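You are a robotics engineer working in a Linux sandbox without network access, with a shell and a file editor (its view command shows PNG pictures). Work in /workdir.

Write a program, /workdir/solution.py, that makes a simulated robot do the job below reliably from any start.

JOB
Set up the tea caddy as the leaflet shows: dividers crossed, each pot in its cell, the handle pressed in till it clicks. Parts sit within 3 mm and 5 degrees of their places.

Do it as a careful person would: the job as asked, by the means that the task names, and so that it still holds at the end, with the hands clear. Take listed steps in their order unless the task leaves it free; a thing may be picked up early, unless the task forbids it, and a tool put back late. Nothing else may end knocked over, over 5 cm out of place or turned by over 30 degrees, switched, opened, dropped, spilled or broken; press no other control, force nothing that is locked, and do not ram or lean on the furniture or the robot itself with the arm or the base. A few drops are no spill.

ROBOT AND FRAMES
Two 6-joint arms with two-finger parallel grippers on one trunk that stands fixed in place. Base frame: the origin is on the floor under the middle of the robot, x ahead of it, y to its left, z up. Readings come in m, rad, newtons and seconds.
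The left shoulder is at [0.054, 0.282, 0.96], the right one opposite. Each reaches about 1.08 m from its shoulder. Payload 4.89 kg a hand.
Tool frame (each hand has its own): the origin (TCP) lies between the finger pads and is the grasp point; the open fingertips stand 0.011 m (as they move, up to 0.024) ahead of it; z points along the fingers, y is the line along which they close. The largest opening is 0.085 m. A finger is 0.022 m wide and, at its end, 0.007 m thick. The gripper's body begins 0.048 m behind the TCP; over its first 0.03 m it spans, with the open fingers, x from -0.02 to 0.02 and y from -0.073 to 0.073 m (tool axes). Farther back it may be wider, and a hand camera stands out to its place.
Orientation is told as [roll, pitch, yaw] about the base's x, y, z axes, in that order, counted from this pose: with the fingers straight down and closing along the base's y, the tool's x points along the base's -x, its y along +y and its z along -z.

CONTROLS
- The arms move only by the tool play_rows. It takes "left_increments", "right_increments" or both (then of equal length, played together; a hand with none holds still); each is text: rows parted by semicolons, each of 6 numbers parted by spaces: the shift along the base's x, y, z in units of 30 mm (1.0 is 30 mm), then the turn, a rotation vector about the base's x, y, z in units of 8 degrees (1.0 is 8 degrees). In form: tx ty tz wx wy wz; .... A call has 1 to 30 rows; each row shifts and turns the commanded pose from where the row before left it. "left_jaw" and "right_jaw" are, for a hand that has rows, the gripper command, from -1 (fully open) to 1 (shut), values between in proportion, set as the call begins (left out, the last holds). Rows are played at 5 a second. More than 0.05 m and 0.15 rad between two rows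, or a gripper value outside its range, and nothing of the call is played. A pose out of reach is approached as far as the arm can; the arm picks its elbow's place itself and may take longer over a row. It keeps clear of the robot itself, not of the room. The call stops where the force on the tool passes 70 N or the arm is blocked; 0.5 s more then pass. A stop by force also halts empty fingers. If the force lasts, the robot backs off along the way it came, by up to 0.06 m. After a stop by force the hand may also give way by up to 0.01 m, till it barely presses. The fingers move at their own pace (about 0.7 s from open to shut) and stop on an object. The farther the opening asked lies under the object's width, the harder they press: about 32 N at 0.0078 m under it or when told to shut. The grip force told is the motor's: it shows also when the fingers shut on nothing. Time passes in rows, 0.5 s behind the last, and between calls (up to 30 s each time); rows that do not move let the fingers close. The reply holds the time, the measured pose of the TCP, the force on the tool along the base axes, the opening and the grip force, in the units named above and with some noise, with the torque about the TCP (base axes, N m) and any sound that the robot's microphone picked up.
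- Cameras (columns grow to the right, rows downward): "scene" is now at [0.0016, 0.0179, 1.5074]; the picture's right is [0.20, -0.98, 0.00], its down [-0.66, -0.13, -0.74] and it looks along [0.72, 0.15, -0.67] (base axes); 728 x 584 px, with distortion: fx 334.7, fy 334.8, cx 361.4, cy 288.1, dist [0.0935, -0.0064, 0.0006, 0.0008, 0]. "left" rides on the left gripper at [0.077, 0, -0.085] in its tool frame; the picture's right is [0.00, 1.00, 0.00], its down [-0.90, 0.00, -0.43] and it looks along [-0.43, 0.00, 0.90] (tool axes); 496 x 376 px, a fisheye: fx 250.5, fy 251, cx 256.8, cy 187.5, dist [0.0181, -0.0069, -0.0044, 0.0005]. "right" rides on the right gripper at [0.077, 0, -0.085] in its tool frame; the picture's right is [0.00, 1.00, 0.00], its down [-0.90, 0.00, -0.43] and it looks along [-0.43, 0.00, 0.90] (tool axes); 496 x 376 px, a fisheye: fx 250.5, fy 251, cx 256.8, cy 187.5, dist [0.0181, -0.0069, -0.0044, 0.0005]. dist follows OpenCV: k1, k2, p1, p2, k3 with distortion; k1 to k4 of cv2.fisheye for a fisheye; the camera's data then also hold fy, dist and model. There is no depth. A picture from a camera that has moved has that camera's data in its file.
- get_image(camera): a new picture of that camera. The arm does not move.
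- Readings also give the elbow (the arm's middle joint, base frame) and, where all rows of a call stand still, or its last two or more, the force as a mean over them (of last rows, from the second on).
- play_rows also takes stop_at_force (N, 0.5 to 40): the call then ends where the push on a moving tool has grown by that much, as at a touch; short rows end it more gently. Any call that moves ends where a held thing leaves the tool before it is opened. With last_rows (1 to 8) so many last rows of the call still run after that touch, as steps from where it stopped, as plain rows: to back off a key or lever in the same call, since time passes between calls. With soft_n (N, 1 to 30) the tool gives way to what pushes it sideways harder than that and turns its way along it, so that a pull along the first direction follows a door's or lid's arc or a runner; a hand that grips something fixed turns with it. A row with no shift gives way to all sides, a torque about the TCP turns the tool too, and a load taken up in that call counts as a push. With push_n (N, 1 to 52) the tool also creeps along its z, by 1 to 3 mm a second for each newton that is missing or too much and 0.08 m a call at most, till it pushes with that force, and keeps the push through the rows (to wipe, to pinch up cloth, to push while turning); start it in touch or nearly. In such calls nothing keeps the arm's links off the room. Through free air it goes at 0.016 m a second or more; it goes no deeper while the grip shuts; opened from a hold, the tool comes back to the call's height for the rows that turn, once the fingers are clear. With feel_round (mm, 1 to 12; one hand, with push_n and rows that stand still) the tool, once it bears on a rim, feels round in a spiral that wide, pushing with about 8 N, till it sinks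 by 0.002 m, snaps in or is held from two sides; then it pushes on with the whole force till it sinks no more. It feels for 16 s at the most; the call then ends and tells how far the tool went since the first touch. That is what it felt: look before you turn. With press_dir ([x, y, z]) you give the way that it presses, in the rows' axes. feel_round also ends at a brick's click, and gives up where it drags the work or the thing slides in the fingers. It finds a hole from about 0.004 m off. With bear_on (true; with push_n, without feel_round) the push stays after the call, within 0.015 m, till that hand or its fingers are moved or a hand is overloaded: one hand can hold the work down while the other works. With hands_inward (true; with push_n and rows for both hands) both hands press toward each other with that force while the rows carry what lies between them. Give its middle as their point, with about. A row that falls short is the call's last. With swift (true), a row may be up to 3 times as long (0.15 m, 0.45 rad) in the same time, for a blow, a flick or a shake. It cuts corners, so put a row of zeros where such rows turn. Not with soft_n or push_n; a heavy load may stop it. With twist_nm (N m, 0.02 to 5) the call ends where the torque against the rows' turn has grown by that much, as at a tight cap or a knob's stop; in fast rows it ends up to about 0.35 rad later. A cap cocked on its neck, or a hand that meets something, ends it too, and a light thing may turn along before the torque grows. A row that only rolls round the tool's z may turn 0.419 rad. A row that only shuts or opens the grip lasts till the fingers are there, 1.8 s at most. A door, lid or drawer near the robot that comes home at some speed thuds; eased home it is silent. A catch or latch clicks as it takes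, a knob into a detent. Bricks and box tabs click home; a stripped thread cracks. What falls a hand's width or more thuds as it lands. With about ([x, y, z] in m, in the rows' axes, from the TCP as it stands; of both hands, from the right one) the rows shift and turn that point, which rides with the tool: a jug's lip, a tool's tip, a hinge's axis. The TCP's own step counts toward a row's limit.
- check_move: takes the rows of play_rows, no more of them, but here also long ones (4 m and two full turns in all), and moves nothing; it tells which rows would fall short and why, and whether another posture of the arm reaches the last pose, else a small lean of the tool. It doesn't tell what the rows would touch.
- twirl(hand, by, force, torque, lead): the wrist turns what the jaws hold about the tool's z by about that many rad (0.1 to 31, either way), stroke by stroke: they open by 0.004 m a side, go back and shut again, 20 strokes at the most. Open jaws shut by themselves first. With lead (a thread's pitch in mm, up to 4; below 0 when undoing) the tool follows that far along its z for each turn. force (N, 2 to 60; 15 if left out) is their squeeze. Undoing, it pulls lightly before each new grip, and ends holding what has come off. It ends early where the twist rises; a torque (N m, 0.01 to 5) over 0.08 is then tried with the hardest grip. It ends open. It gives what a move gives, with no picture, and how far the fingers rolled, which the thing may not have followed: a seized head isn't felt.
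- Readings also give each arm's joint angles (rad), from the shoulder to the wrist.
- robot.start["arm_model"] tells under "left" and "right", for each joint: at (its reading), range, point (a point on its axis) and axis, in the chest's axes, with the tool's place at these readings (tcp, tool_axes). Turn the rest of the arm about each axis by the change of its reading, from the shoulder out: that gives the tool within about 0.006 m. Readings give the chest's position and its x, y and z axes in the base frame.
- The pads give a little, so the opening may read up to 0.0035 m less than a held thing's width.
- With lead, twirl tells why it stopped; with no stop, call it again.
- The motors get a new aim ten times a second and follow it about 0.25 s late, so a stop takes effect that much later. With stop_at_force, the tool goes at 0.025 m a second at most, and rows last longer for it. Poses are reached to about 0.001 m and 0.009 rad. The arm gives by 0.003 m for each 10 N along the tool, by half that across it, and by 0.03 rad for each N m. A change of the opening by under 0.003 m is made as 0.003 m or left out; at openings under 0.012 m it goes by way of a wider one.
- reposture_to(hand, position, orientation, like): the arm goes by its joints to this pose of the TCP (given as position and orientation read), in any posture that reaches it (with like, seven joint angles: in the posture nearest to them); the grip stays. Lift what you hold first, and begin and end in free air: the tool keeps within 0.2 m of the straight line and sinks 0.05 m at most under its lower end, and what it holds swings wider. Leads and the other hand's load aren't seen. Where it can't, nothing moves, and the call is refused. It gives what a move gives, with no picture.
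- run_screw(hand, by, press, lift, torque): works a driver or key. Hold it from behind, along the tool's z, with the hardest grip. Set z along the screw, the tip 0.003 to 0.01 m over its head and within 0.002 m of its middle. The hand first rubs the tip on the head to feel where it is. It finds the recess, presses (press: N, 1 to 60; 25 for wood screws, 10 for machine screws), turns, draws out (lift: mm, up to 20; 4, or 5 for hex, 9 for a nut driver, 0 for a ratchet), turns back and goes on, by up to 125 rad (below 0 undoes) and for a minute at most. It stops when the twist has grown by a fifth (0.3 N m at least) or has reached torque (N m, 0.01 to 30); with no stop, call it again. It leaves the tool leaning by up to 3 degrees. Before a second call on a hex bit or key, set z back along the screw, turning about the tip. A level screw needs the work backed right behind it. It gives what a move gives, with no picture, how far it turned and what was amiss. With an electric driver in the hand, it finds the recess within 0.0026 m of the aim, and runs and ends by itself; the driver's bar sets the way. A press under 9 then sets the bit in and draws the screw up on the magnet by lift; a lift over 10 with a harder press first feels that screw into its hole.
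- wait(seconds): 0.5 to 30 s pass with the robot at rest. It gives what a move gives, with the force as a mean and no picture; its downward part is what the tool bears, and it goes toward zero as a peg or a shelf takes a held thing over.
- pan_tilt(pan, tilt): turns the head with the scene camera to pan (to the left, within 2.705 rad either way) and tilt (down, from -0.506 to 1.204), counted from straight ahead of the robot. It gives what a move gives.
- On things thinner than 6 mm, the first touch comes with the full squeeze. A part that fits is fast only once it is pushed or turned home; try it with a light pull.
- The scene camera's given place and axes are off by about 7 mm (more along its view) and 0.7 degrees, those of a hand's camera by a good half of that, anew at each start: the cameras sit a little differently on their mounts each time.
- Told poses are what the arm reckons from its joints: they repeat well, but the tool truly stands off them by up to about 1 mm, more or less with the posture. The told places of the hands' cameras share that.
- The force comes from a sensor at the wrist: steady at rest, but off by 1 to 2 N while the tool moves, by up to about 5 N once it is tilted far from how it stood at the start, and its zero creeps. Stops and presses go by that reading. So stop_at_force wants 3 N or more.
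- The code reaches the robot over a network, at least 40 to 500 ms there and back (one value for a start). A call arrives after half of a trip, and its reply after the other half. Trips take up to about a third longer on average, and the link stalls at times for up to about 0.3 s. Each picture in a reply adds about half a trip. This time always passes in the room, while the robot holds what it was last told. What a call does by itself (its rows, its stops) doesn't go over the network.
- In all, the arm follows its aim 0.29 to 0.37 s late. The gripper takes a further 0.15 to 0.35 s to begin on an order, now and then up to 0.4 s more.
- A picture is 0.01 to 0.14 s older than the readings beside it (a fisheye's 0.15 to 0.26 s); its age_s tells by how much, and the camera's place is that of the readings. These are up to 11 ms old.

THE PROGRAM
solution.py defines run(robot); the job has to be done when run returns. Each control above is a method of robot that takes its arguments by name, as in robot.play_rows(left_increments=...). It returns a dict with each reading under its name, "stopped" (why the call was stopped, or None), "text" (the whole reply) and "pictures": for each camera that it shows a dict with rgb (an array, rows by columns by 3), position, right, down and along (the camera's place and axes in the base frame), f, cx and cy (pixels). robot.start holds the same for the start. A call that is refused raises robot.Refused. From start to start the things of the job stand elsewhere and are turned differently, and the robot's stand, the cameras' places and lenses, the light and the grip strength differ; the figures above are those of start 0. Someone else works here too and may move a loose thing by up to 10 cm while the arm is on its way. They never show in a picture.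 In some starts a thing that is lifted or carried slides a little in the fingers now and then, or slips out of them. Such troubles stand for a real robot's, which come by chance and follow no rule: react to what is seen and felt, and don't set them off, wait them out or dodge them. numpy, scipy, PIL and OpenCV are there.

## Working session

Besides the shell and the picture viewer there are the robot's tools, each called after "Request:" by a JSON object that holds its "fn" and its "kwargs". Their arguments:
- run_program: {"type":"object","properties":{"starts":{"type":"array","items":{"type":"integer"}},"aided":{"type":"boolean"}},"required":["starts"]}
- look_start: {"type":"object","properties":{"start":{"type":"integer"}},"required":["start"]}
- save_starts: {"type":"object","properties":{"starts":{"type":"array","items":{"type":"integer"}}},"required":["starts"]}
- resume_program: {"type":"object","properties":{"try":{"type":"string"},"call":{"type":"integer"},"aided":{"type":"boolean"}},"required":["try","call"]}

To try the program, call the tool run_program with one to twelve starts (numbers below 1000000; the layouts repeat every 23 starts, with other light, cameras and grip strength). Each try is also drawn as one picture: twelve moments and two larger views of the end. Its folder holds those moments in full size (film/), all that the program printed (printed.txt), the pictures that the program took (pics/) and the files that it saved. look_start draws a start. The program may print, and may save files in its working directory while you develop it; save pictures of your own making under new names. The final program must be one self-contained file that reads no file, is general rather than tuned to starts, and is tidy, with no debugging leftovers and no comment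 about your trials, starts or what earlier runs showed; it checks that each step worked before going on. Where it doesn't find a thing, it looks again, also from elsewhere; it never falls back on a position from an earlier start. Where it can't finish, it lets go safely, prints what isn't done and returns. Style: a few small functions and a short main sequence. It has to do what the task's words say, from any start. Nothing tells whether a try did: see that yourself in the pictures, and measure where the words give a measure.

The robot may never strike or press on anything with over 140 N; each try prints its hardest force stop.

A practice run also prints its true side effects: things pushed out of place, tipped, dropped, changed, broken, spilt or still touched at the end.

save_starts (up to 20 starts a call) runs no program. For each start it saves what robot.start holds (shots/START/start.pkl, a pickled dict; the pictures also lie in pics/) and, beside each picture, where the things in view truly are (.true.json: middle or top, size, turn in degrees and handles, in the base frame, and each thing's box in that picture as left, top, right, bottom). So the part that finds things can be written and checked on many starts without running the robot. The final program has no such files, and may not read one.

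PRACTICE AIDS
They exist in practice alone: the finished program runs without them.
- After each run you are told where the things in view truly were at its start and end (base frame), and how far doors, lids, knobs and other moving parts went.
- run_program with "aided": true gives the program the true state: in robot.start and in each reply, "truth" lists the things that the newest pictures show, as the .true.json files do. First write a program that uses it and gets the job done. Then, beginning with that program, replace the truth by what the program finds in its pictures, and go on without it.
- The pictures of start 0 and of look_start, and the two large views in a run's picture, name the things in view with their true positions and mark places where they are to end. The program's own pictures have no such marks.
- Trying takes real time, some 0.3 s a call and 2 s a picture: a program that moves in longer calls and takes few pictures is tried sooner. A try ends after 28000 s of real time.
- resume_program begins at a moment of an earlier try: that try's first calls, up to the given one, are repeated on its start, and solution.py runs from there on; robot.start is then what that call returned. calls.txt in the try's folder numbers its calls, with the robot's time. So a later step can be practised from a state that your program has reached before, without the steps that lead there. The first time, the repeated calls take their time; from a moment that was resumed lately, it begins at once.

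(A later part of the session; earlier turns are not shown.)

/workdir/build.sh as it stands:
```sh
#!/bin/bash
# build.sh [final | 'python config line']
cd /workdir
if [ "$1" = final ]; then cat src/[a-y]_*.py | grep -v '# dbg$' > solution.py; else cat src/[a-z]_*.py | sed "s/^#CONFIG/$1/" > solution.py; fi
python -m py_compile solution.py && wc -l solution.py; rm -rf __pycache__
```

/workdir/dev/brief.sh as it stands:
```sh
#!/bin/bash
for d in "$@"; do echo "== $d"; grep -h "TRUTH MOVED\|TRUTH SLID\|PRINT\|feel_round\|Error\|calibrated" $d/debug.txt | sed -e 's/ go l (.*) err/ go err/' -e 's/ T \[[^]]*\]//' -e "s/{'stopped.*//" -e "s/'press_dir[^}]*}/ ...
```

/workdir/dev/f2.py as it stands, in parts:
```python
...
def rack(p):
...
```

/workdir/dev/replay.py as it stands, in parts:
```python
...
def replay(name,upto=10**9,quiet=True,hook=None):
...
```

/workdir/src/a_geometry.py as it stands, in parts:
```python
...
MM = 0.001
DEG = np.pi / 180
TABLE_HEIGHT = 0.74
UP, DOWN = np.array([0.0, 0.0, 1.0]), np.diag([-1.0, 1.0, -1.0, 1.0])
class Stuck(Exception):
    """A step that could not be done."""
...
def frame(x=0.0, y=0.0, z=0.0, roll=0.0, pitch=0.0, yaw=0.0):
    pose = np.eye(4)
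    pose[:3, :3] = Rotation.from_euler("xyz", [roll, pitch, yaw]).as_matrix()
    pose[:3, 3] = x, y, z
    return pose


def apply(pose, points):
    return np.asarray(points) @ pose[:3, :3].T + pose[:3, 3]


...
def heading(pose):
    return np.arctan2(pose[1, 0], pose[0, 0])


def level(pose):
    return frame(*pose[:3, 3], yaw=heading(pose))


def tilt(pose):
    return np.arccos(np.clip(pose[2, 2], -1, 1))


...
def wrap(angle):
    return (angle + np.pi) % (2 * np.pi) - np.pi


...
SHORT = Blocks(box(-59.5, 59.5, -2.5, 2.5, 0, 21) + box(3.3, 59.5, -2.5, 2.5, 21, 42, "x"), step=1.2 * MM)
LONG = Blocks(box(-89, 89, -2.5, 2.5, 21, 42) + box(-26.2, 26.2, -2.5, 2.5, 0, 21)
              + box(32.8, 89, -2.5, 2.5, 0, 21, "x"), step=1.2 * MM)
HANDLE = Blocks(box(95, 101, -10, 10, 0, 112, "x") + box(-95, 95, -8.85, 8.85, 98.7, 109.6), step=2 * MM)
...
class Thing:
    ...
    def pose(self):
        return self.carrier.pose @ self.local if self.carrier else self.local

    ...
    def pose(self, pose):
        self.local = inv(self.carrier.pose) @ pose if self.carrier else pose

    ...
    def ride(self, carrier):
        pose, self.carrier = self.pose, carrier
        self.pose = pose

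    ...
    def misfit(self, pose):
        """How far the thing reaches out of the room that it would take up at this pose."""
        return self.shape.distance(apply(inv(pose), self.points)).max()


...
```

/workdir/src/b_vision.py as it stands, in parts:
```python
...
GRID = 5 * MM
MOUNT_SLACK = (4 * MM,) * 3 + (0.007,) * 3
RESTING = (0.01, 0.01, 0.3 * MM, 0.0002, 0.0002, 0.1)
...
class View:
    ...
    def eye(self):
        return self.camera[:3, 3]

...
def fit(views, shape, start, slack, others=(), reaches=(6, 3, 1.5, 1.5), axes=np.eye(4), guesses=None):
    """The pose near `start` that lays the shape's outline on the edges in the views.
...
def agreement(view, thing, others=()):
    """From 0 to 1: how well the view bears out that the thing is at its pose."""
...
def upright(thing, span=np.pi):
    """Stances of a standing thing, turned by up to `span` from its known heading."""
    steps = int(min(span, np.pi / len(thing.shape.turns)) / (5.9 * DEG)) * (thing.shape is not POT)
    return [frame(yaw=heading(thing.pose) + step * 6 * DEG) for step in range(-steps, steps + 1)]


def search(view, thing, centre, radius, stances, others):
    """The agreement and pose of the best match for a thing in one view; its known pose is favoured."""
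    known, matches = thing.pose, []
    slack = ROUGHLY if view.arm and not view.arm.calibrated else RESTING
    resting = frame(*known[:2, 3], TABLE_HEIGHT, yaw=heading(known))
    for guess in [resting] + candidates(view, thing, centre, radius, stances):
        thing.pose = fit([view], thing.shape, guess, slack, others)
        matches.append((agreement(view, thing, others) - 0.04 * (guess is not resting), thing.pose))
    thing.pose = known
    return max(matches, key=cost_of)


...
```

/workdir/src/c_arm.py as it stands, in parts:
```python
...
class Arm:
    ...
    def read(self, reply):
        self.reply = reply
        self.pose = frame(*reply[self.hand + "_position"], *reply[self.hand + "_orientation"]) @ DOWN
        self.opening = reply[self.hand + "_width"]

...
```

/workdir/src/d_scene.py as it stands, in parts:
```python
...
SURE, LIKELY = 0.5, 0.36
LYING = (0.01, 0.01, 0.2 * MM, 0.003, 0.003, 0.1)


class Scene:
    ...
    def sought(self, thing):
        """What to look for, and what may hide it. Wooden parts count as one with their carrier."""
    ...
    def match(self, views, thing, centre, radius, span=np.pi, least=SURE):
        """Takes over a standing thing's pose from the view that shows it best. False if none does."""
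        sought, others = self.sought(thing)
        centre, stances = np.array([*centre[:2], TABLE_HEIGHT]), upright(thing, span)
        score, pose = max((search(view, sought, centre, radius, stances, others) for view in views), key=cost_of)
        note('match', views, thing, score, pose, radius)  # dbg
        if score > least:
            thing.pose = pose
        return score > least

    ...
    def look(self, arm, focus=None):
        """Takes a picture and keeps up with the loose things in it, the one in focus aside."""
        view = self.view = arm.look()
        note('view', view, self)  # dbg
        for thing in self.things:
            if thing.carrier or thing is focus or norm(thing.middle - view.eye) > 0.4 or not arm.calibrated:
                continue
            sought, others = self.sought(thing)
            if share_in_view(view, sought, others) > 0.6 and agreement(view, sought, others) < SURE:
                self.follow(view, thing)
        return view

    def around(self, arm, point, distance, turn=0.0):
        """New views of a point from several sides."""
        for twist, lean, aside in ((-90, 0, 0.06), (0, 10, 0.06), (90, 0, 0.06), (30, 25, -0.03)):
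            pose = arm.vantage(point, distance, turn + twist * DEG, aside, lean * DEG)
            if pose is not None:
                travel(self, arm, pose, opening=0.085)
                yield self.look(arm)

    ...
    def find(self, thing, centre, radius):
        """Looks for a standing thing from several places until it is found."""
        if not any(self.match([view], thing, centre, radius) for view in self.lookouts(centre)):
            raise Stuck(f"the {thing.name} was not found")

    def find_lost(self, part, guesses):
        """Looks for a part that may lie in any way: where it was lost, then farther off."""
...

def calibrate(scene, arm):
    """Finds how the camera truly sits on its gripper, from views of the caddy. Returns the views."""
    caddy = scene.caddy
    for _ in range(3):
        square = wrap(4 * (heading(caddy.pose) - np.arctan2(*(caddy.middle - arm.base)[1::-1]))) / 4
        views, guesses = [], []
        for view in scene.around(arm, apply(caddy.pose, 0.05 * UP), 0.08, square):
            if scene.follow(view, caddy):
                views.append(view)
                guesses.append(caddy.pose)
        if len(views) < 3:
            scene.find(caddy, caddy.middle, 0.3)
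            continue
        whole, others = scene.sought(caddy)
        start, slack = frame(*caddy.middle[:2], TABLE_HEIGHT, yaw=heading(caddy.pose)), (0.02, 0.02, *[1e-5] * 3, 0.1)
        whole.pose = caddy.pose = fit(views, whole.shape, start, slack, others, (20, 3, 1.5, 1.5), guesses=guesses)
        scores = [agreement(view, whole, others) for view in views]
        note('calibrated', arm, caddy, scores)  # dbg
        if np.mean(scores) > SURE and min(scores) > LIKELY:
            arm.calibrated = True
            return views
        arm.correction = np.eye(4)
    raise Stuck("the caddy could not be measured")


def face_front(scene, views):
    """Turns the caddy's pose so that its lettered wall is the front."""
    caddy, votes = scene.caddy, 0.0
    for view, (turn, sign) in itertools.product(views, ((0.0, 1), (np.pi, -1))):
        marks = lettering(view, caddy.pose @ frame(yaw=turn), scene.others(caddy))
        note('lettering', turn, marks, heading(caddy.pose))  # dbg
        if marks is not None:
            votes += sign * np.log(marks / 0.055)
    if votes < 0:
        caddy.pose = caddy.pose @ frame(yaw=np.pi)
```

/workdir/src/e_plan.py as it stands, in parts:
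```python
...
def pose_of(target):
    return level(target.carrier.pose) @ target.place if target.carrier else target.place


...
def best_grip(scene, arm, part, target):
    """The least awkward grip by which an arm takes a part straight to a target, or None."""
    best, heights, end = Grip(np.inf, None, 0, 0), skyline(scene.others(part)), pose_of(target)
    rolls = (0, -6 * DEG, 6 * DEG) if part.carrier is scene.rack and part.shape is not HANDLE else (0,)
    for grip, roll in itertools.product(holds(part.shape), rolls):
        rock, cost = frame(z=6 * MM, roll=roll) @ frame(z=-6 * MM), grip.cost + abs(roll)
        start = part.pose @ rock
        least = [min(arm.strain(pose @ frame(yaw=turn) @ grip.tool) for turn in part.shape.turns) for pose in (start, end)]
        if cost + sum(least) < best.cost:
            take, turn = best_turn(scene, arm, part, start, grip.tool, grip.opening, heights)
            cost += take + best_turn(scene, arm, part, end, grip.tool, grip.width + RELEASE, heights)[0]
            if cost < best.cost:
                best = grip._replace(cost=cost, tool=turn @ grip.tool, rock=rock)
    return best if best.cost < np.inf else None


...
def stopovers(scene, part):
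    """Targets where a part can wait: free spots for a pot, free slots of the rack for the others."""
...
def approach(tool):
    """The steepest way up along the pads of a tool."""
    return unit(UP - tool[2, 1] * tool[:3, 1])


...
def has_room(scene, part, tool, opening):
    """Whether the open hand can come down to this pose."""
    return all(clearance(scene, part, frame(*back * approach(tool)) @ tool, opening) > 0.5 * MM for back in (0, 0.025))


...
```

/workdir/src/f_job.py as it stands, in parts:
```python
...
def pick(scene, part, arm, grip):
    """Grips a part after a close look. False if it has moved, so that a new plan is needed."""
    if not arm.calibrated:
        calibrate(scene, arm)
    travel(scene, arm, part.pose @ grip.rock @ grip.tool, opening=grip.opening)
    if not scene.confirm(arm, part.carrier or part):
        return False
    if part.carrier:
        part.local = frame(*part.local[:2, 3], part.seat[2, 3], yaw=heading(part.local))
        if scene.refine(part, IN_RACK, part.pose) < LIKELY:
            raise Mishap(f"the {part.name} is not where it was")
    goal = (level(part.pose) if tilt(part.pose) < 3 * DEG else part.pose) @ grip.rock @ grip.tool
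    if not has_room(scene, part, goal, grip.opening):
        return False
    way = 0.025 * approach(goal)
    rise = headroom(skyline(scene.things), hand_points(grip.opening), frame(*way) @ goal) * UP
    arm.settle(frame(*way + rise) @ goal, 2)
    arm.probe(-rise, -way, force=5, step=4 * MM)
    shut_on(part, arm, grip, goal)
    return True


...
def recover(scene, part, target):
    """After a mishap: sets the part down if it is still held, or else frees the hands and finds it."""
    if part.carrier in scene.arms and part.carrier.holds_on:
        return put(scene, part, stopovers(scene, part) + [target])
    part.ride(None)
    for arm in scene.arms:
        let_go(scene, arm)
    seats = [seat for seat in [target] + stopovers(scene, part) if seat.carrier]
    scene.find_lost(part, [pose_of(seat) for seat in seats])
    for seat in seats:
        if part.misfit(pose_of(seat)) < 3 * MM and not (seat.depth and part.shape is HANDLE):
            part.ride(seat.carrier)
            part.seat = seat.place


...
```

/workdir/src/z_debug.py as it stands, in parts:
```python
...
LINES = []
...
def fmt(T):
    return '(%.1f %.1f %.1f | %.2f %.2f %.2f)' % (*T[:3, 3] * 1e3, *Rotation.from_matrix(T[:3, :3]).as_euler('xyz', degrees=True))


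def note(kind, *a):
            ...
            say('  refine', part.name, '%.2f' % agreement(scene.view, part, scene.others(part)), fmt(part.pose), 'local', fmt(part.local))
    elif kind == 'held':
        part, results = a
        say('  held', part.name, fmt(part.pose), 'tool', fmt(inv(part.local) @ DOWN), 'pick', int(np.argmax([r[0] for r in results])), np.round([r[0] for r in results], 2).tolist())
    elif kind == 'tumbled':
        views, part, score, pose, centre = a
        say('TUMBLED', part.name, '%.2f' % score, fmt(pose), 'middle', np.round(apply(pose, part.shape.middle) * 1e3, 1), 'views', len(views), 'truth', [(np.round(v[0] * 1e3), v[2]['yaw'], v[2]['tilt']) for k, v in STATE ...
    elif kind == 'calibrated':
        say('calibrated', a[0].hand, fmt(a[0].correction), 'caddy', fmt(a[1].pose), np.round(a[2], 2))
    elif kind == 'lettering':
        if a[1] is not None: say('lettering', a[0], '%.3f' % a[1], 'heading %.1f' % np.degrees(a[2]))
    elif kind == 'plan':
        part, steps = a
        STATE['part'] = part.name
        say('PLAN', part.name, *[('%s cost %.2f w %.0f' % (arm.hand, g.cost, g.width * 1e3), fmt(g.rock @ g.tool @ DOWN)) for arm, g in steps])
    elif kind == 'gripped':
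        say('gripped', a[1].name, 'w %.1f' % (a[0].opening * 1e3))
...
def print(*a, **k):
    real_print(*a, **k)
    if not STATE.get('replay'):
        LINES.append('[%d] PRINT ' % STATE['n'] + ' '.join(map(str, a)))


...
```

View /workdir/runs/017_start15/film.png

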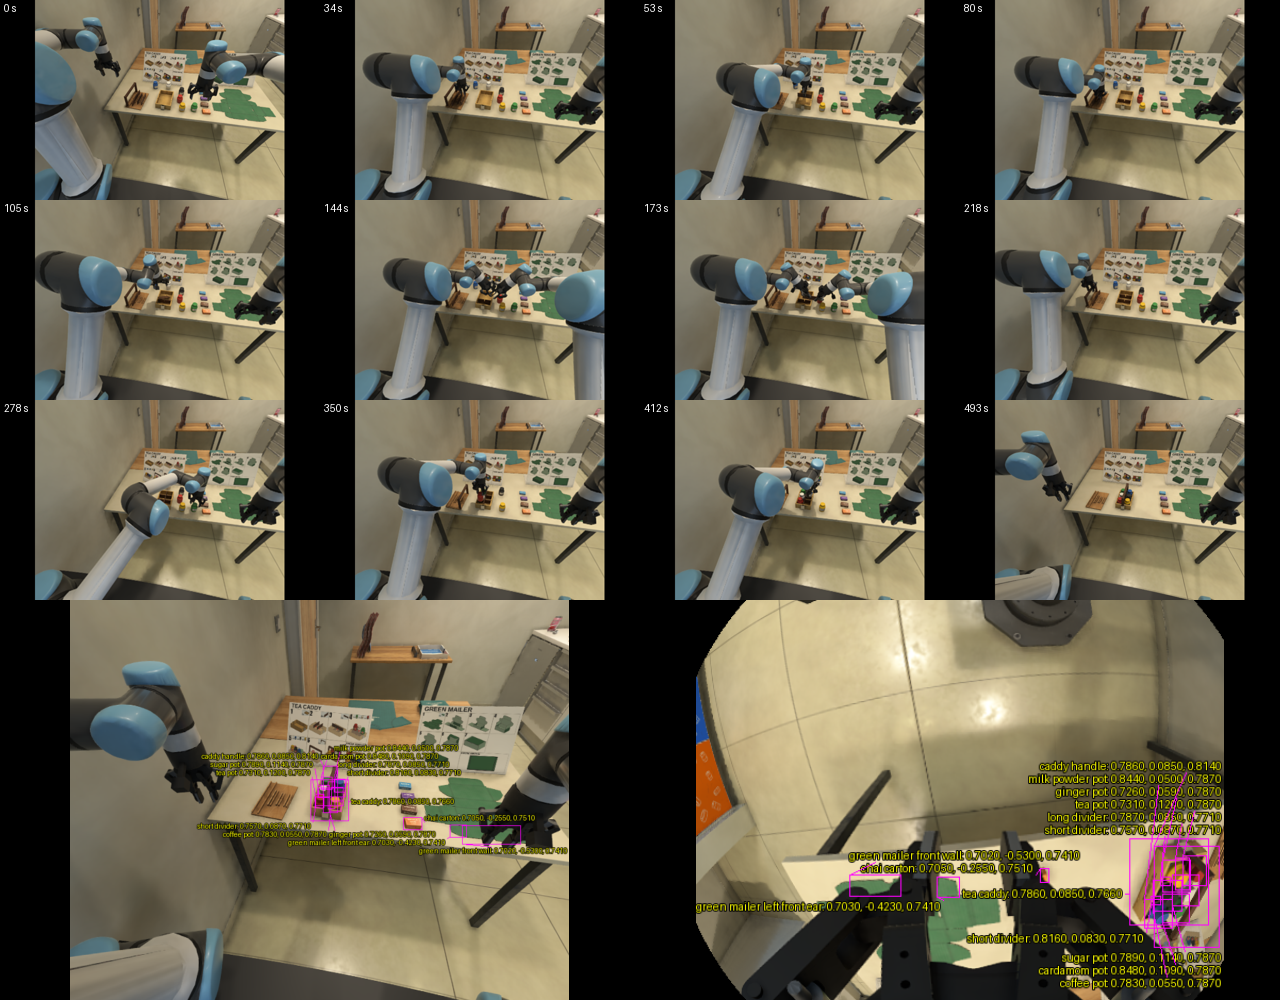

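```bash
cd /workdir; python - <<'E'
p='src/d_scene.py'; s=open(p).read()
a=s.index('def calibrate'); b=s.index('def face_front')
s=s[:a]+'''def calibrate(scene, arm):
    """Finds how the camera truly sits on its gripper, from views of the caddy. Returns the views."""
    caddy = scene.caddy
    for _ in range(3):
        square = wrap(4 * (heading(caddy.pose) - np.arctan2(*(caddy.middle - arm.base)[1::-1]))) / 4
        views = list(scene.around(arm, apply(caddy.pose, 0.05 * UP), 0.08, square))
        for along in sorted(np.arange(-4, 5) * 7 * MM, key=abs) if len(views) > 2 else ():
            whole, others = scene.sought(caddy)
            arm.correction = frame(z=along)
            guesses = [search(view, whole, caddy.pose[:3, 3], 0.02, upright(caddy, 6 * DEG), others)[1] for view in views]
            whole.pose = fit(views, whole.shape, caddy.pose, ON_THE_TABLE, others, (20, 3, 1.5, 1.5), guesses=guesses)
            scores = [agreement(view, whole, others) for view in views]
            note('calibrated', arm, whole, scores, along)  # dbg
            if np.mean(scores) > 0.6 and min(scores) > LIKELY:
                caddy.pose, arm.calibrated = whole.pose, True
                return views
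        arm.correction = np.eye(4)
        scene.find(caddy, caddy.middle, 0.3)
    raise Stuck("the caddy could not be measured")


'''+s[b:]
s=s.replace('''LYING = (0.01, 0.01, 0.2 * MM, 0.003, 0.003, 0.1)
''','''LYING = (0.01, 0.01, 0.2 * MM, 0.003, 0.003, 0.1)
ON_THE_TABLE = (0.02, 0.02, 1e-5, 1e-5, 1e-5, 0.1)
''')
s=s.replace('''        if score > least:
            thing.pose = pose
''','''        if score > least:
            thing.pose = on_table(pose)
''')
open(p,'w').write(s)
p='src/a_geometry.py'; s=open(p).read()
s=s.replace('''def tilt(pose):''','''def on_table(pose):
    return frame(*pose[:2, 3], TABLE_HEIGHT, yaw=heading(pose))


def tilt(pose):''')
open(p,'w').write(s)
p='src/b_vision.py'; s=open(p).read()
s=s.replace('''    resting = frame(*known[:2, 3], TABLE_HEIGHT, yaw=heading(known))
''','''    resting = on_table(known)
''')
s=s.replace("MOUNT_SLACK = (4 * MM,) * 3 + (0.007,) * 3","MOUNT_SLACK = (4 * MM, 4 * MM, 8 * MM, 0.007, 0.007, 0.007)")
open(p,'w').write(s)
p='src/e_plan.py'; s=open(p).read()
s=s.replace("return level(target.carrier.pose) @ target.place if","return target.carrier.pose @ target.place if")
s=s.replace('''    rolls = (0, -6 * DEG, 6 * DEG) if part.carrier is scene.rack and part.shape is not HANDLE else (0,)
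''','''    rolls = [0.0]
    if part.shape in (SHORT, LONG) and tilt(part.pose) < 15 * DEG:
        rolls += [angle * DEG - np.arcsin(part.pose[2, 1]) for angle in (-6, 0, 6)]
''')
open(p,'w').write(s)
p='src/f_job.py'; s=open(p).read()
s=s.replace('''    goal = (level(part.pose) if tilt(part.pose) < 3 * DEG else part.pose) @ grip.rock @ grip.tool
    if not has_room(scene, part, goal, grip.opening):
        return False
    way = 0.025 * approach(goal)
''','''    goal, way = part.pose @ grip.rock @ grip.tool, 0.025 * approach(part.pose @ grip.tool)
    if not has_room(scene, part, goal, grip.opening):
        return False
''')
s=s.replace('''    seats = [seat for seat in [target] + stopovers(scene, part) if seat.carrier]
    scene.find_lost(part, [pose_of(seat) for seat in seats])
    for seat in seats:
        if part.misfit(pose_of(seat)) < 3 * MM and not (seat.depth and part.shape is HANDLE):
            part.ride(seat.carrier)
            part.seat = seat.place
''','''    scene.find_lost(part, [pose_of(target)] + [scene.rack.pose @ slot for slot in [part.slot] if slot is not None])
    if part.misfit(pose_of(target)) < 3 * MM and not (target.depth and part.shape is HANDLE):
        part.ride(target.carrier)
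        part.seat = target.place
''')
open(p,'w').write(s)
p='src/z_debug.py'; s=open(p).read()
s=s.replace("fmt(a[1].pose), np.round(a[2], 2))","fmt(a[1].pose), np.round(a[2], 2), 'along', a[3])")
open(p,'w').write(s)
E
grep -n "level(" src/*.py
cd dev; cat > t5.py <<'E'
from replay import *
for name in sys.argv[1:]:
    LINES.clear(); t=time.time()
    with contextlib.redirect_stderr(io.StringIO()): replay(name,upto=11)
    print(name,'%.0fs'%(time.time()-t)); print('\n'.join(l[:170] for l in LINES if 'calibrated' in l))
E
(python t5.py 017_start20 017_start14 017_start22 > /tmp/a.txt 2>&1 &  python t5.py 017_start15 017_start16 017_start18 > /tmp/b.txt 2>&1; wait); cat /tmp/a.txt /tmp/b.txt
```

```text
src/a_geometry.py:60:def level(pose):
017_start20 17s
[9 29.8s cpu14] calibrated left (1.1 6.5 -13.7 | 1.66 0.23 0.56) caddy (829.3 87.9 740.0 | 0.00 0.00 -90.02) [0.34 0.26 0.44 0.36] along 0.0
[9 29.8s cpu15] calibrated left (-1.4 3.4 -17.9 | -0.09 0.62 0.14) caddy (829.9 89.0 740.0 | -0.00 -0.00 -89.73) [0.71 0.75 0.74 0.75] along -0.007
017_start14 15s
[9 31.2s cpu30] calibrated left (3.8 1.6 -3.0 | -0.05 0.18 -0.37) caddy (723.9 129.8 740.0 | 0.00 -0.00 -43.35) [0.75 0.65 0.69 0.74] along 0.0
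017_start22 19s
[11 31.3s cpu49] calibrated left (1.0 -1.8 -0.7 | 0.04 0.22 0.33) caddy (922.5 139.4 740.0 | 0.00 0.00 89.45) [0.67 0.78 0.82 0.77] along 0.0
017_start15 16s
[9 27.0s cpu14] calibrated left (-2.8 3.4 1.3 | 0.36 0.05 -0.22) caddy (785.9 84.4 740.0 | -0.00 0.00 -4.70) [0.8  0.83 0.74 0.85] along 0.0
017_start16 15s
[9 31.0s cpu28] calibrated left (-0.1 6.2 1.3 | -0.52 -0.29 -0.13) caddy (828.9 97.4 740.0 | 0.00 -0.00 -11.03) [0.67 0.81 0.76 0.86] along 0.0
017_start18 19s
[9 31.3s cpu47] calibrated left (-1.9 1.1 -4.9 | 0.01 0.01 0.04) caddy (863.7 229.4 740.0 | -0.00 0.00 85.04) [0.65 0.78 0.78 0.79] along 0.0
```

```bash
cd /workdir; python - <<'E'
p='src/d_scene.py'; s=open(p).read()
a=s.index('def calibrate'); b=s.index('def face_front')
s=s[:a]+'''def align(scene, views, start, along):
    """Fits the caddy and the camera's mount together, from a guess at the mount's error along the view."""
    arm, (whole, others) = views[0].arm, scene.sought(scene.caddy)
    arm.correction, whole.pose = frame(z=along), start
    guesses = [search(view, whole, start[:3, 3], 0.02, upright(whole, 6 * DEG), others)[1] for view in views]
    whole.pose = fit(views, whole.shape, start, ON_THE_TABLE, others, (20, 3, 1.5, 1.5), guesses=guesses)
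    scores = [agreement(view, whole, others) for view in views]
    note('calibrated', arm, whole, scores, along)  # dbg
    return np.mean(scores) * (min(scores) > LIKELY), arm.correction, whole.pose


def calibrate(scene, arm):
    """Finds how the camera truly sits on its gripper, from views of the caddy. Returns the views."""
    for _ in range(3):
        start = scene.caddy.pose
        square = wrap(4 * (heading(start) - np.arctan2(*(start[:3, 3] - arm.base)[1::-1]))) / 4
        views = list(scene.around(arm, apply(start, 0.05 * UP), 0.08, square))
        if len(views) > 2:
            fits = [align(scene, views, start, along * MM) for along in (-20, -10, 0, 10, 20)]
            score, arm.correction, scene.caddy.pose = max(fits, key=cost_of)
            if score > SURE:
                arm.calibrated = True
                return views
        arm.correction, scene.caddy.pose = np.eye(4), start
        scene.find(scene.caddy, start[:3, 3], 0.3)
    raise Stuck("the caddy could not be measured")


'''+s[b:]
open(p,'w').write(s)
p='src/a_geometry.py'; s=open(p).read()
s=s.replace('''def level(pose):
    return frame(*pose[:3, 3], yaw=heading(pose))


''','')
open(p,'w').write(s)
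E
cd dev; (python t5.py 017_start20 017_start14 > /tmp/a.txt 2>&1 &  python t5.py 017_start16 017_start18 > /tmp/b.txt 2>&1; wait); cat /tmp/a.txt /tmp/b.txt; cd ..; sed -i "s/N:-12/N:-8/; s/|calibrated\"/|INJECTED\\\\|TUMBLED\\\\|PLAN.*) (\"/" dev/brief.sh; cat dev/brief.sh | head -2 | cut -c1-200
./build.sh "DROPS = {'first short divider': 1, 'second short divider': 1, 'long divider': 1, 'handle': 1, 'sugar pot': 1, 'coffee pot': 1}"
```

```text
017_start20 25s
[9 29.8s cpu15] calibrated left (-1.4 3.4 -17.9 | -0.09 0.62 0.14) caddy (829.9 89.0 740.0 | -0.00 -0.00 -89.73) [0.71 0.75 0.74 0.75] along -0.02
[9 29.8s cpu17] calibrated left (-1.4 3.4 -17.9 | -0.09 0.62 0.14) caddy (829.9 89.0 740.0 | -0.00 -0.00 -89.73) [0.71 0.75 0.74 0.75] along -0.01
[9 29.8s cpu19] calibrated left (1.1 6.5 -13.7 | 1.66 0.23 0.56) caddy (829.3 87.9 740.0 | 0.00 0.00 -90.02) [0.34 0.26 0.44 0.36] along 0.0
[9 29.8s cpu20] calibrated left (-0.6 0.4 -0.9 | 1.33 1.34 -1.90) caddy (833.3 85.3 740.0 | 0.00 0.00 -87.35) [0.24 0.12 0.26 0.26] along 0.01
[9 29.8s cpu22] calibrated left (-2.5 -3.6 12.4 | 0.60 -0.05 -7.23) caddy (824.9 88.0 740.0 | 0.00 0.00 -82.50) [0.2  0.16 0.16 0.12] along 0.02
017_start14 25s
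[9 31.2s cpu41] calibrated left (-2.1 1.6 -17.0 | 0.55 0.69 -0.11) caddy (723.9 126.9 740.0 | -0.00 0.00 -43.81) [0.35 0.22 0.37 0.35] along -0.02
[9 31.2s cpu42] calibrated left (4.0 1.6 -3.1 | -0.04 0.14 -0.34) caddy (723.9 129.9 740.0 | 0.00 -0.00 -43.39) [0.75 0.66 0.69 0.73] along -0.01
[9 31.2s cpu44] calibrated left (3.8 1.6 -3.0 | -0.05 0.18 -0.37) caddy (723.9 129.8 740.0 | 0.00 -0.00 -43.35) [0.75 0.65 0.69 0.74] along 0.0
[9 31.2s cpu46] calibrated left (3.8 1.6 -3.0 | -0.05 0.18 -0.37) caddy (723.9 129.8 740.0 | 0.00 -0.00 -43.35) [0.75 0.65 0.69 0.74] along 0.01
[9 31.2s cpu47] calibrated left (3.8 -3.1 13.7 | -1.89 -0.13 0.42) caddy (725.8 126.6 740.0 | -0.00 0.00 -44.34) [0.29 0.24 0.3  0.28] along 0.02
017_start16 25s
[9 31.0s cpu16] calibrated left (-0.3 9.7 -11.6 | 1.11 0.63 -2.67) caddy (828.9 99.3 740.0 | -0.00 0.00 -8.14) [0.37 0.39 0.39 0.3 ] along -0.02
[9 31.0s cpu18] calibrated left (-0.1 6.2 1.3 | -0.52 -0.28 -0.13) caddy (828.9 97.4 740.0 | 0.00 -0.00 -11.03) [0.67 0.81 0.76 0.86] along -0.01
[9 31.0s cpu19] calibrated left (-0.1 6.2 1.3 | -0.52 -0.29 -0.13) caddy (828.9 97.4 740.0 | 0.00 -0.00 -11.03) [0.67 0.81 0.76 0.86] along 0.0
[9 31.0s cpu21] calibrated left (-0.4 3.7 1.6 | -1.05 -0.23 -0.15) caddy (828.9 97.3 740.0 | 0.00 -0.00 -11.04) [0.58 0.73 0.68 0.71] along 0.01
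[9 31.0s cpu22] calibrated left (2.2 -0.9 15.1 | -0.46 -0.61 1.01) caddy (829.2 97.5 740.0 | 0.00 0.00 -12.20) [0.29 0.29 0.29 0.3 ] along 0.02
017_start18 25s
[9 31.3s cpu41] calibrated left (-14.0 1.5 -11.4 | -0.25 3.67 -0.63) caddy (865.0 236.3 740.0 | 0.00 0.00 86.33) [0.25 0.3  0.29 0.35] along -0.02
[9 31.3s cpu42] calibrated left (-1.9 1.1 -4.9 | 0.01 0.01 0.04) caddy (863.7 229.4 740.0 | -0.00 0.00 85.04) [0.65 0.78 0.78 0.79] along -0.01
[9 31.3s cpu44] calibrated left (-1.9 1.1 -4.9 | 0.01 0.01 0.04) caddy (863.7 229.4 740.0 | -0.00 0.00 85.04) [0.65 0.78 0.78 0.79] along 0.0
[9 31.3s cpu46] calibrated left (-1.9 1.0 -4.9 | 0.01 0.01 0.04) caddy (863.7 229.4 740.0 | -0.00 0.00 85.04) [0.65 0.78 0.78 0.79] along 0.01
[9 31.3s cpu47] calibrated left (11.0 -3.7 3.8 | -0.12 -4.35 3.41) caddy (859.9 236.1 740.0 | 0.00 0.00 80.20) [0.31 0.31 0.24 0.32] along 0.02
#!/bin/bash
for d in "$@"; do echo "== $d"; grep -h "TRUTH MOVED\|TRUTH SLID\|PRINT\|feel_round\|Error\|INJECTED\|TUMBLED\|PLAN.*) (" $d/debug.txt | sed -e 's/ go l (.*) err/ go err/' -e 's/ T \[[^]]*\]//' -e "s/
1634 solution.py
```

Request:
{"fn": "run_program", "kwargs": {"starts": [17,19,20,21], "aided": true}}

```text
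start 17: the program ran to its end; ended at 1806 s after 694 calls; force stops 0; side effects: caddy handle is still touched; picture: runs/018_start17/film.png
truly, at the start (base frame, m): tea caddy middle [0.82, 0.096, 0.766], turned -95.0 degrees; short divider middle [0.776, 0.303, 0.769], turned -13.0 degrees; short divider middle [0.768, 0.269, 0.769], turned -13.0 degrees; long divider middle [0.784, 0.338, 0.769], turned -13.0 degrees; tea pot middle [0.752, -0.149, 0.777], turned 70.0 degrees; sugar pot middle [0.973, -0.013, 0.777], turned 108.0 degrees; cardamom pot middle [0.859, -0.074, 0.777], turned 163.0 degrees; ginger pot middle [0.688, 0.075, 0.777], turned 18.0 degrees; coffee pot middle [0.869, -0.181, 0.777], turned -8.0 degrees; milk powder pot middle [0.962, 0.188, 0.777], turned 160.0 degrees; caddy handle middle [0.793, 0.376, 0.804], turned -13.0 degrees; divider rack middle [0.781, 0.327, 0.75], turned -103.0 degrees; chai carton middle [0.705, -0.255, 0.751], turned -86.0 degrees; cocoa carton middle [0.783, -0.251, 0.75], turned -95.0 degrees
truly, at the end (base frame, m): tea caddy middle [0.82, 0.096, 0.766], turned -95.0 degrees; short divider middle [0.772, 0.229, 0.747], turned -11.0 degrees; short divider middle [0.799, 0.224, 0.742], turned -8.0 degrees; long divider middle [0.82, 0.097, 0.771], turned -95.0 degrees; tea pot middle [0.855, 0.151, 0.787], turned 56.0 degrees; sugar pot middle [0.849, 0.093, 0.787], turned 131.0 degrees; cardamom pot middle [0.844, 0.034, 0.787], turned 172.0 degrees; ginger pot middle [0.797, 0.156, 0.787], turned -17.0 degrees; coffee pot middle [0.791, 0.098, 0.787], turned 8.0 degrees; milk powder pot middle [0.785, 0.04, 0.787], turned -166.0 degrees; caddy handle middle [0.465, 0.282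, 0.991], turned -7.0 degrees
truly, parts that move: green mailer left inner wall turns from 90 (shut) to 0 (open) degrees: -0 at the start, -0 to -0 on the way, -0 at the end
Trying again: the first short divider slipped out.
STUCK no way was found to move the first short divider
Trying again: the second short divider slipped out.
STUCK no way was found to move the second short divider
Trying again: the handle slipped out.
Trying again: the handle is not between the fingers.
Trying again: the handle is not between the fingers.
Trying again: the handle is not between the fingers.
Trying again: the handle is not between the fingers.
Trying again: the handle is not between the fingers.
Trying again: the handle is not between the fingers.
Trying again: the handle is not between the fingers.
Trying again: the handle is not between the fingers.
Trying again: the handle is not between the fingers.
Trying again: the handle is not between the fingers.
Trying again: the handle is not between the fingers.
STUCK the handle could not be put in its place
Trying again: the long divider slipped out.
Trying again: the sugar pot slipped out.
Trying again: the milk powder pot slipped out.
Trying again: the milk powder pot slipped out.
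solution.py:1292: UserWarning: Gimbal lock detected. Setting third angle to zero since it is not possible to uniquely determine all angles.
  note('plan', part, steps)  # dbg
Trying again: the coffee pot slipped out.
Trying again: the handle is not between the fingers.
Trying again: the handle is not between the fingers.
Trying again: the handle is not between the fingers.
Trying again: the handle is not between the fingers.
Trying again: the handle is not between the fingers.
Trying again: the handle is not between the fingers.
Trying again: the handle is not between the fingers.
Trying again: the handle is not between the fingers.
Trying again: the handle is not between the fingers.
Trying again: the handle is not between the fingers.
Trying again: the handle is not between the fingers.
STUCK the handle could not be put in its place

start 19: the program ran to its end; ended at 736 s after 291 calls; force stops 0; side effects: none; picture: runs/018_start19/film.png
truly, at the start (base frame, m): tea caddy middle [0.755, 0.094, 0.766], turned -88.0 degrees; short divider middle [0.858, 0.298, 0.769], turned -2.0 degrees; short divider middle [0.857, 0.263, 0.769], turned -2.0 degrees; long divider middle [0.86, 0.333, 0.769], turned -2.0 degrees; tea pot middle [0.74, -0.074, 0.777], turned -87.0 degrees; sugar pot middle [0.623, 0.103, 0.777], turned 96.0 degrees; cardamom pot middle [0.931, 0.103, 0.777], turned -7.0 degrees; ginger pot middle [0.663, -0.103, 0.777], turned 119.0 degrees; coffee pot middle [0.824, -0.158, 0.777], turned -78.0 degrees; milk powder pot middle [0.631, 0.015, 0.777], turned -49.0 degrees; caddy handle middle [0.861, 0.373, 0.804], turned -2.0 degrees; chai carton middle [0.655, -0.255, 0.751], turned -86.0 degrees; cocoa carton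 middle [0.733, -0.251, 0.75], turned -95.0 degrees; divider rack middle [0.859, 0.322, 0.75], turned -92.0 degrees; toffee carton middle [0.811, -0.255, 0.75], turned -87.0 degrees; green mailer left inner wall middle [0.732, -0.349, 0.741], turned to -0.0 degrees (shut 90.0, open 0.0)
truly, at the end (base frame, m): tea caddy middle [0.756, 0.092, 0.766], turned -89.0 degrees; short divider middle [0.858, 0.317, 0.762], turned -2.0 degrees; short divider middle [0.789, 0.231, 0.742], turned -3.0 degrees; long divider middle [0.757, 0.092, 0.771], turned -89.0 degrees; tea pot middle [0.784, 0.151, 0.787], turned -104.0 degrees; sugar pot middle [0.785, 0.092, 0.787], turned 48.0 degrees; cardamom pot middle [0.788, 0.033, 0.787], turned 1.0 degrees; ginger pot middle [0.726, 0.149, 0.787], turned 115.0 degrees; coffee pot middle [0.727, 0.091, 0.787], turned 37.0 degrees; milk powder pot middle [0.728, 0.032, 0.787], turned -43.0 degrees; caddy handle middle [0.756, 0.092, 0.814], turned -89.0 degrees; chai carton middle [0.655, -0.255, 0.751], turned -86.0 degrees; green mailer left front ear middle [0.653, -0.423, 0.741], turned to -0.0 degrees (shut 90.0, open 0.0); green mailer front wall middle [0.652, -0.53, 0.741], turned to 0.0 degrees (shut 90.0, open 0.0); green mailer left inner wall middle [0.732, -0.349, 0.741], turned to -0.0 degrees (shut 90.0, open 0.0); cocoa carton middle [0.733, -0.251, 0.75], turned -95.0 degrees
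truly, parts that move: green mailer left inner wall turns from 90 (shut) to 0 (open) degrees: -0 at the start, -0 to -0 on the way, -0 at the end; green mailer left front ear turns from 90 (shut) to 0 (open) degrees: -0 at the start, -0 to -0 on the way, -0 at the end; green mailer front wall turns from 90 (shut) to 0 (open) degrees: 0 at the start, 0 to 0 on the way, 0 at the end
Trying again: the first short divider slipped out.
STUCK no way was found to move the first short divider
Trying again: the second short divider slipped out.
STUCK no way was found to move the second short divider
Trying again: the handle slipped out.
Trying again: the sugar pot slipped out.
Trying again: the coffee pot slipped out.
solution.py:1292: UserWarning: Gimbal lock detected. Setting third angle to zero since it is not possible to uniquely determine all angles.
  note('plan', part, steps)  # dbg

start 20: the program ran to its end; ended at 2112 s after 648 calls; force stops 0; side effects: none; picture: runs/018_start20/film.png
truly, at the start (base frame, m): tea caddy middle [0.83, 0.09, 0.766], turned -90.0 degrees; short divider middle [0.882, 0.302, 0.769], turned -14.0 degrees; short divider middle [0.873, 0.268, 0.769], turned -14.0 degrees; long divider middle [0.89, 0.336, 0.769], turned -14.0 degrees; tea pot middle [0.685, -0.053, 0.777], turned 87.0 degrees; sugar pot middle [0.841, -0.093, 0.777], turned 107.0 degrees; cardamom pot middle [0.761, -0.081, 0.777], turned -62.0 degrees; ginger pot middle [0.68, 0.065, 0.777], turned 100.0 degrees; coffee pot middle [0.987, -0.029, 0.777], turned 11.0 degrees; milk powder pot middle [0.689, 0.19, 0.777], turned -39.0 degrees; caddy handle middle [0.899, 0.375, 0.804], turned -14.0 degrees; chai carton middle [0.705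, -0.255, 0.751], turned -86.0 degrees; cocoa carton middle [0.783, -0.251, 0.75], turned -95.0 degrees; divider rack middle [0.887, 0.325, 0.75], turned -104.0 degrees; green mailer left front ear middle [0.703, -0.423, 0.741], turned to -0.0 degrees (shut 90.0, open 0.0); green mailer left inner wall middle [0.782, -0.349, 0.741], turned to -0.0 degrees (shut 90.0, open 0.0)
truly, at the end (base frame, m): tea caddy middle [0.843, 0.071, 0.766], turned -71.0 degrees; short divider middle [0.852, 0.042, 0.771], turned -161.0 degrees; short divider middle [0.833, 0.099, 0.771], turned 19.0 degrees; long divider middle [0.843, 0.071, 0.771], turned -71.0 degrees; tea pot middle [0.852, 0.136, 0.787], turned 85.0 degrees; sugar pot middle [0.872, 0.083, 0.787], turned 55.0 degrees; cardamom pot middle [0.891, 0.023, 0.787], turned -58.0 degrees; ginger pot middle [0.797, 0.116, 0.787], turned 87.0 degrees; coffee pot middle [0.816, 0.061, 0.787], turned -90.0 degrees; milk powder pot middle [0.833, 0.003, 0.787], turned -58.0 degrees; caddy handle middle [0.843, 0.071, 0.814], turned -71.0 degrees; green mailer left front ear middle [0.703, -0.423, 0.741], turned to -0.0 degrees (shut 90.0, open 0.0); chai carton middle [0.705, -0.255, 0.751], turned -86.0 degrees; green mailer front wall middle [0.702, -0.53, 0.741], turned to 0.0 degrees (shut 90.0, open 0.0)
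truly, parts that move: green mailer left front ear turns from 90 (shut) to 0 (open) degrees: -0 at the start, -0 to -0 on the way, -0 at the end; green mailer left inner wall turns from 90 (shut) to 0 (open) degrees: -0 at the start, -0 to -0 on the way, -0 at the end; green mailer front wall turns from 90 (shut) to 0 (open) degrees: 0 at the start, 0 to 0 on the way, 0 at the end
Trying again: the first short divider slipped out.
Trying again: the second short divider slipped out.
Trying again: the fingers met something on the way to the second short divider.
Trying again: the fingers met something on the way to the second short divider.
Trying again: the fingers met something on the way to the second short divider.
Trying again: the fingers met something on the way to the second short divider.
Trying again: the fingers met something on the way to the second short divider.
Trying again: the second short divider did not go in.
Trying again: the second short divider did not go in.
Trying again: the second short divider did not go in.
Trying again: the second short divider did not go in.
Trying again: the handle slipped out.
Trying again: the long divider slipped out.
Trying again: the sugar pot slipped out.
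Trying again: the sugar pot slipped out.
Trying again: the sugar pot is not where it was.
Trying again: the coffee pot slipped out.

start 21: the program ran to its end; ended at 4513 s after 1003 calls; force stops 0; side effects: none; picture: runs/018_start21/film.png
truly, at the start (base frame, m): tea caddy middle [0.731, 0.186, 0.766], turned 10.0 degrees; short divider middle [0.802, 0.378, 0.769], turned -27.0 degrees; short divider middle [0.787, 0.347, 0.769], turned -27.0 degrees; long divider middle [0.818, 0.41, 0.769], turned -27.0 degrees; tea pot middle [0.901, 0.224, 0.777], turned -175.0 degrees; sugar pot middle [0.911, 0.032, 0.777], turned -32.0 degrees; cardamom pot middle [0.621, -0.044, 0.777], turned 156.0 degrees; ginger pot middle [0.822, -0.022, 0.777], turned 162.0 degrees; coffee pot middle [0.646, 0.048, 0.777], turned 138.0 degrees; milk powder pot middle [0.738, 0.045, 0.777], turned 46.0 degrees; caddy handle middle [0.836, 0.445, 0.804], turned -27.0 degrees; chai carton middle [0.655, -0.155, 0.751], turned -86.0 degrees; cocoa carton middle [0.733, -0.151, 0.75], turned -95.0 degrees; green mailer left inner wall middle [0.732, -0.249, 0.741], turned to -0.0 degrees (shut 90.0, open 0.0); toffee carton middle [0.811, -0.155, 0.75], turned -87.0 degrees; green mailer left front ear middle [0.653, -0.323, 0.741], turned to -0.0 degrees (shut 90.0, open 0.0)
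truly, at the end (base frame, m): tea caddy middle [0.577, -0.029, 0.765], turned 49.0 degrees; short divider middle [0.596, -0.005, 0.77], turned -41.0 degrees; short divider middle [0.573, -0.112, 0.79], turned 127.0 degrees; long divider middle [0.577, -0.028, 0.77], turned 49.0 degrees; tea pot middle [0.528, -0.038, 0.786], turned -175.0 degrees; sugar pot middle [0.925, -0.02, 0.765], turned -22.0 degrees; cardamom pot middle [0.593, 0.038, 0.787], turned -143.0 degrees; ginger pot middle [0.759, 0.052, 0.777], turned 125.0 degrees; coffee pot middle [0.599, -0.044, 0.786], turned -121.0 degrees; milk powder pot middle [0.637, -0.001, 0.787], turned 71.0 degrees; caddy handle middle [0.785, 0.344, 0.804], turned -27.0 degrees; green mailer left front ear middle [0.653, -0.323, 0.741], turned to -0.0 degrees (shut 90.0, open 0.0); green mailer front wall middle [0.652, -0.43, 0.741], turned to 0.0 degrees (shut 90.0, open 0.0); chai carton middle [0.655, -0.155, 0.751], turned -86.0 degrees; green mailer left outer wall middle [0.732, -0.313, 0.741], turned to -0.0 degrees (shut 90.0, open 0.0); green mailer left wall top middle [0.732, -0.28, 0.741], turned to -0.0 degrees (shut 90.0, open 0.0)
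truly, parts that move: green mailer left inner wall turns from 90 (shut) to 0 (open) degrees: -0 at the start, -0 to -0 on the way, -0 at the end; green mailer left front ear turns from 90 (shut) to 0 (open) degrees: -0 at the start, -0 to -0 on the way, -0 at the end; green mailer front wall turns from 90 (shut) to 0 (open) degrees: 0 at the start, 0 to 0 on the way, 0 at the end; green mailer left outer wall turns from 90 (shut) to 0 (open) degrees: -0 at the start, -0 to -0 on the way, -0 at the end; green mailer left wall top turns from 90 (shut) to 0 (open) degrees: -0 at the start, -0 to -0 on the way, -0 at the end; green mailer left lid wing turns from 90 (shut) to 0 (open) degrees: 0 at the start, 0 to 0 on the way, 0 at the end; green mailer left back ear turns from 90 (shut) to 0 (open) degrees: 0 at the start, 0 to 0 on the way, 0 at the end
Trying again: the first short divider does not sit right.
Trying again: the second short divider slipped out.
Trying again: the handle slipped out.
Trying again: the long divider slipped out.
Trying again: the sugar pot slipped out.
Trying again: the sugar pot is not where it was.
Trying again: the sugar pot is not where it was.
STUCK the sugar pot was not found
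Trying again: the tea pot slipped out.
Trying again: the coffee pot slipped out.
Trying again: the ginger pot slipped out.
Trying again: the ginger pot did not go in.
Trying again: the ginger pot did not go in.
Trying again: the ginger pot did not go in.
Trying again: the ginger pot did not go in.
Trying again: the ginger pot did not go in.
Trying again: the ginger pot did not go in.
Trying again: the ginger pot did not go in.
Trying again: the ginger pot did not go in.
Trying again: the ginger pot did not go in.
Trying again: the ginger pot did not go in.
Trying again: the ginger pot did not go in.
Trying again: the ginger pot did not go in.
STUCK the ginger pot could not be put in its place
Stopped, as the ginger pot could not be put in its place. Not in place: sugar pot, ginger pot, handle.
```

```bash
cd /workdir; cat > dev/show.sh <<'E'
#!/bin/bash
# show.sh run from to [grep -v pattern]
awk -F'[][ ]' -v a=$2 -v b=$3 '$2>=a && $2<=b' /workdir/runs/$1/debug.txt | sed -e "s/{'stopped.*//" -e 's/ T \[[^]]*\]//' -e 's/ [0-9.]*s cpu[0-9]*//' -e 's/stopped in row \([0-9]*\) ([a-z ]*): the force on the tool changed.*/TOUCH/' -e "s/{'[a-z]*_jaw': [-0-9.]*}//" -e 's/array//g' | grep -v "${4:-zzzz}" | cut -c1-${W:-200}
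E
chmod +x dev/show.sh; for s in 17 19; do W=260 dev/brief.sh runs/018_start$s | sed -e 's/ [0-9.]*s cpu[0-9]*//' -e 's/array//g' | grep -v "SLID\|not between\|^weak\|^lowered" | head -22; done
```

```text
== runs/018_start17
[16] INJECTED DROP first short divider row 7 of 11
[18] PRINT Trying again: the first short divider slipped out.
[30] TUMBLED first short divider 0.77 (797.6 249.0 748.5 | 96.57 -1.55 -1.66) middle [797.1 228.2 746.1] views 4 truth [(([776., 303., 769.]), -13.0, 0), (([799., 227., 747.]), -2.0, 98)]
[30] PRINT STUCK no way was found to move the first short divider
[36] INJECTED DROP second short divider row 5 of 13
[37]     TRUTH MOVED short divider1 [799. 227. 747.] -2.0 -> [799. 226. 748.] 0.0 tilt 90
[38] PRINT Trying again: the second short divider slipped out.
[50] TUMBLED second short divider 0.67 (759.7 370.5 784.0 | 149.54 -0.26 167.24) middle [762.  380.9 765.9] views 4 truth [(([777., 233., 751.]), -11.0, 91), (([799., 226., 748.]), 0.0, 90)]
[50] PRINT STUCK no way was found to move the second short divider
[56] INJECTED DROP handle row 5 of 10
[57]     TRUTH MOVED short divider0 [777. 233. 751.] -11.0 -> [776. 228. 751.] -7.0 tilt 91
[57]     TRUTH MOVED long divider [784. 338. 769.] -13.0 -> [784. 339. 769.] -13.0 tilt 6
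[58]     TRUTH MOVED short divider0 [776. 228. 751.] -7.0 -> [776. 228. 751.] -7.0 tilt 94
[58]     TRUTH MOVED short divider1 [799. 226. 748.] 0.0 -> [799. 226. 748.] 0.0 tilt 93
[58]     TRUTH MOVED caddy handle [759. 272. 772.] -5.0 -> [760. 272. 764.] -6.0 tilt 94
[58] PRINT Trying again: the handle slipped out.
[70] TUMBLED handle 0.74 (764.4 328.3 767.4 | 94.05 -3.17 -5.57) middle [759.2 272.7 763.4] views 4 truth [(([760., 272., 764.]), -6.0, 94)]
[70] PLAN handle ('left cost 0.27 w 11', '(-40.0 16.3 104.0 | -90.00 0.00 0.00)') ('right cost 0.14 w 18', '(50.1 0.0 112.8 | 0.00 30.00 0.00)') ('left cost 0.00 w 18', '(-15.6 0.0 113.6 | 0.00 -40.00 0.00)')
[76]     TRUTH MOVED short divider0 [776. 228. 751.] -7.0 -> [777. 231. 751.] -10.0 tilt 94
[76]     TRUTH MOVED short divider1 [799. 226. 748.] 0.0 -> [800. 228. 748.] -3.0 tilt 93
[88] TUMBLED handle 0.70 (764.0 329.7 767.6 | 93.78 -3.19 -6.00) middle [758.4 274.1 763.9] views 4 truth [(([760., 272., 764.]), -6.0, 94)]
== runs/018_start19
[15] INJECTED DROP first short divider row 7 of 12
[17] PRINT Trying again: the first short divider slipped out.
[29] TUMBLED first short divider 0.80 (788.3 250.4 742.2 | 90.32 0.19 -2.47) middle [787.4 229.4 742.1] views 4 truth [(([858., 298., 769.]), -2.0, 0), (([789., 231., 742.]), -3.0, 90)]
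[29] PRINT STUCK no way was found to move the first short divider
[36] INJECTED DROP second short divider row 4 of 14
[37]     TRUTH MOVED long divider [860. 333. 769.] -2.0 -> [860. 334. 769.] -2.0 tilt 5
[38] PRINT Trying again: the second short divider slipped out.
[50] TUMBLED second short divider 0.82 (855.7 293.8 758.3 | 60.90 0.03 178.39) middle [856.2 312.1 768.6] views 4 truth [(([858., 313., 769.]), -2.0, 62), (([789., 231., 742.]), -3.0, 90)]
[50] PRINT STUCK no way was found to move the second short divider
[57] INJECTED DROP handle row 4 of 10
[59] PRINT Trying again: the handle slipped out.
[71] TUMBLED handle 0.73 (860.6 371.9 748.0 | 0.03 -0.06 -1.84) middle [860.5 371.9 804. ] views 4 truth [(([862., 373., 804.]), -2.0, 0)]
[84] PLAN long divider ('left cost 0.63 w 5', '(-77.0 0.0 52.2 | 0.00 0.00 0.00)') ('right cost 0.15 w 5', '(61.8 0.0 13.2 | 0.00 75.00 0.00)') ('left cost 0.00 w 5', '(0.0 0.0 42.2 | 0.00 0.00 0.00)')
[90]     TRUTH MOVED short divider0 [858. 313. 769.] -2.0 -> [858. 314. 771.] -2.0 tilt 55
[90]     TRUTH MOVED divider rack [859. 321. 750.] -92.0 -> [859. 324. 750.] -92.0 tilt 0
[91]     TRUTH MOVED short divider0 [858. 314. 771.] -2.0 -> [858. 317. 762.] -2.0 tilt 90
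[120]     TRUTH MOVED tea caddy [755.  94. 766.] -88.0 -> [756.  92. 766.] -89.0 tilt 0
[120]   go err [  1.1  -0.6 -40. ] [-0.  2. -0.] F [-5.1, 2.0, 3.4] w 5.2 28.5 {'push_n': 6, 'feel_round': 2,   {'the left tool went since the first touch': [0.0011, -0.0002, -0.0006]}
[143] INJECTED DROP sugar pot row 8 of 13
[145] PRINT Trying again: the sugar pot slipped out.
[157] TUMBLED sugar pot 0.60 (702.1 94.4 786.3 | 53.90 -3.64 94.44) middle [732.   95.3 808. ] views 4 truth [(([733.,  96., 808.]), 83.0, 55)]
```

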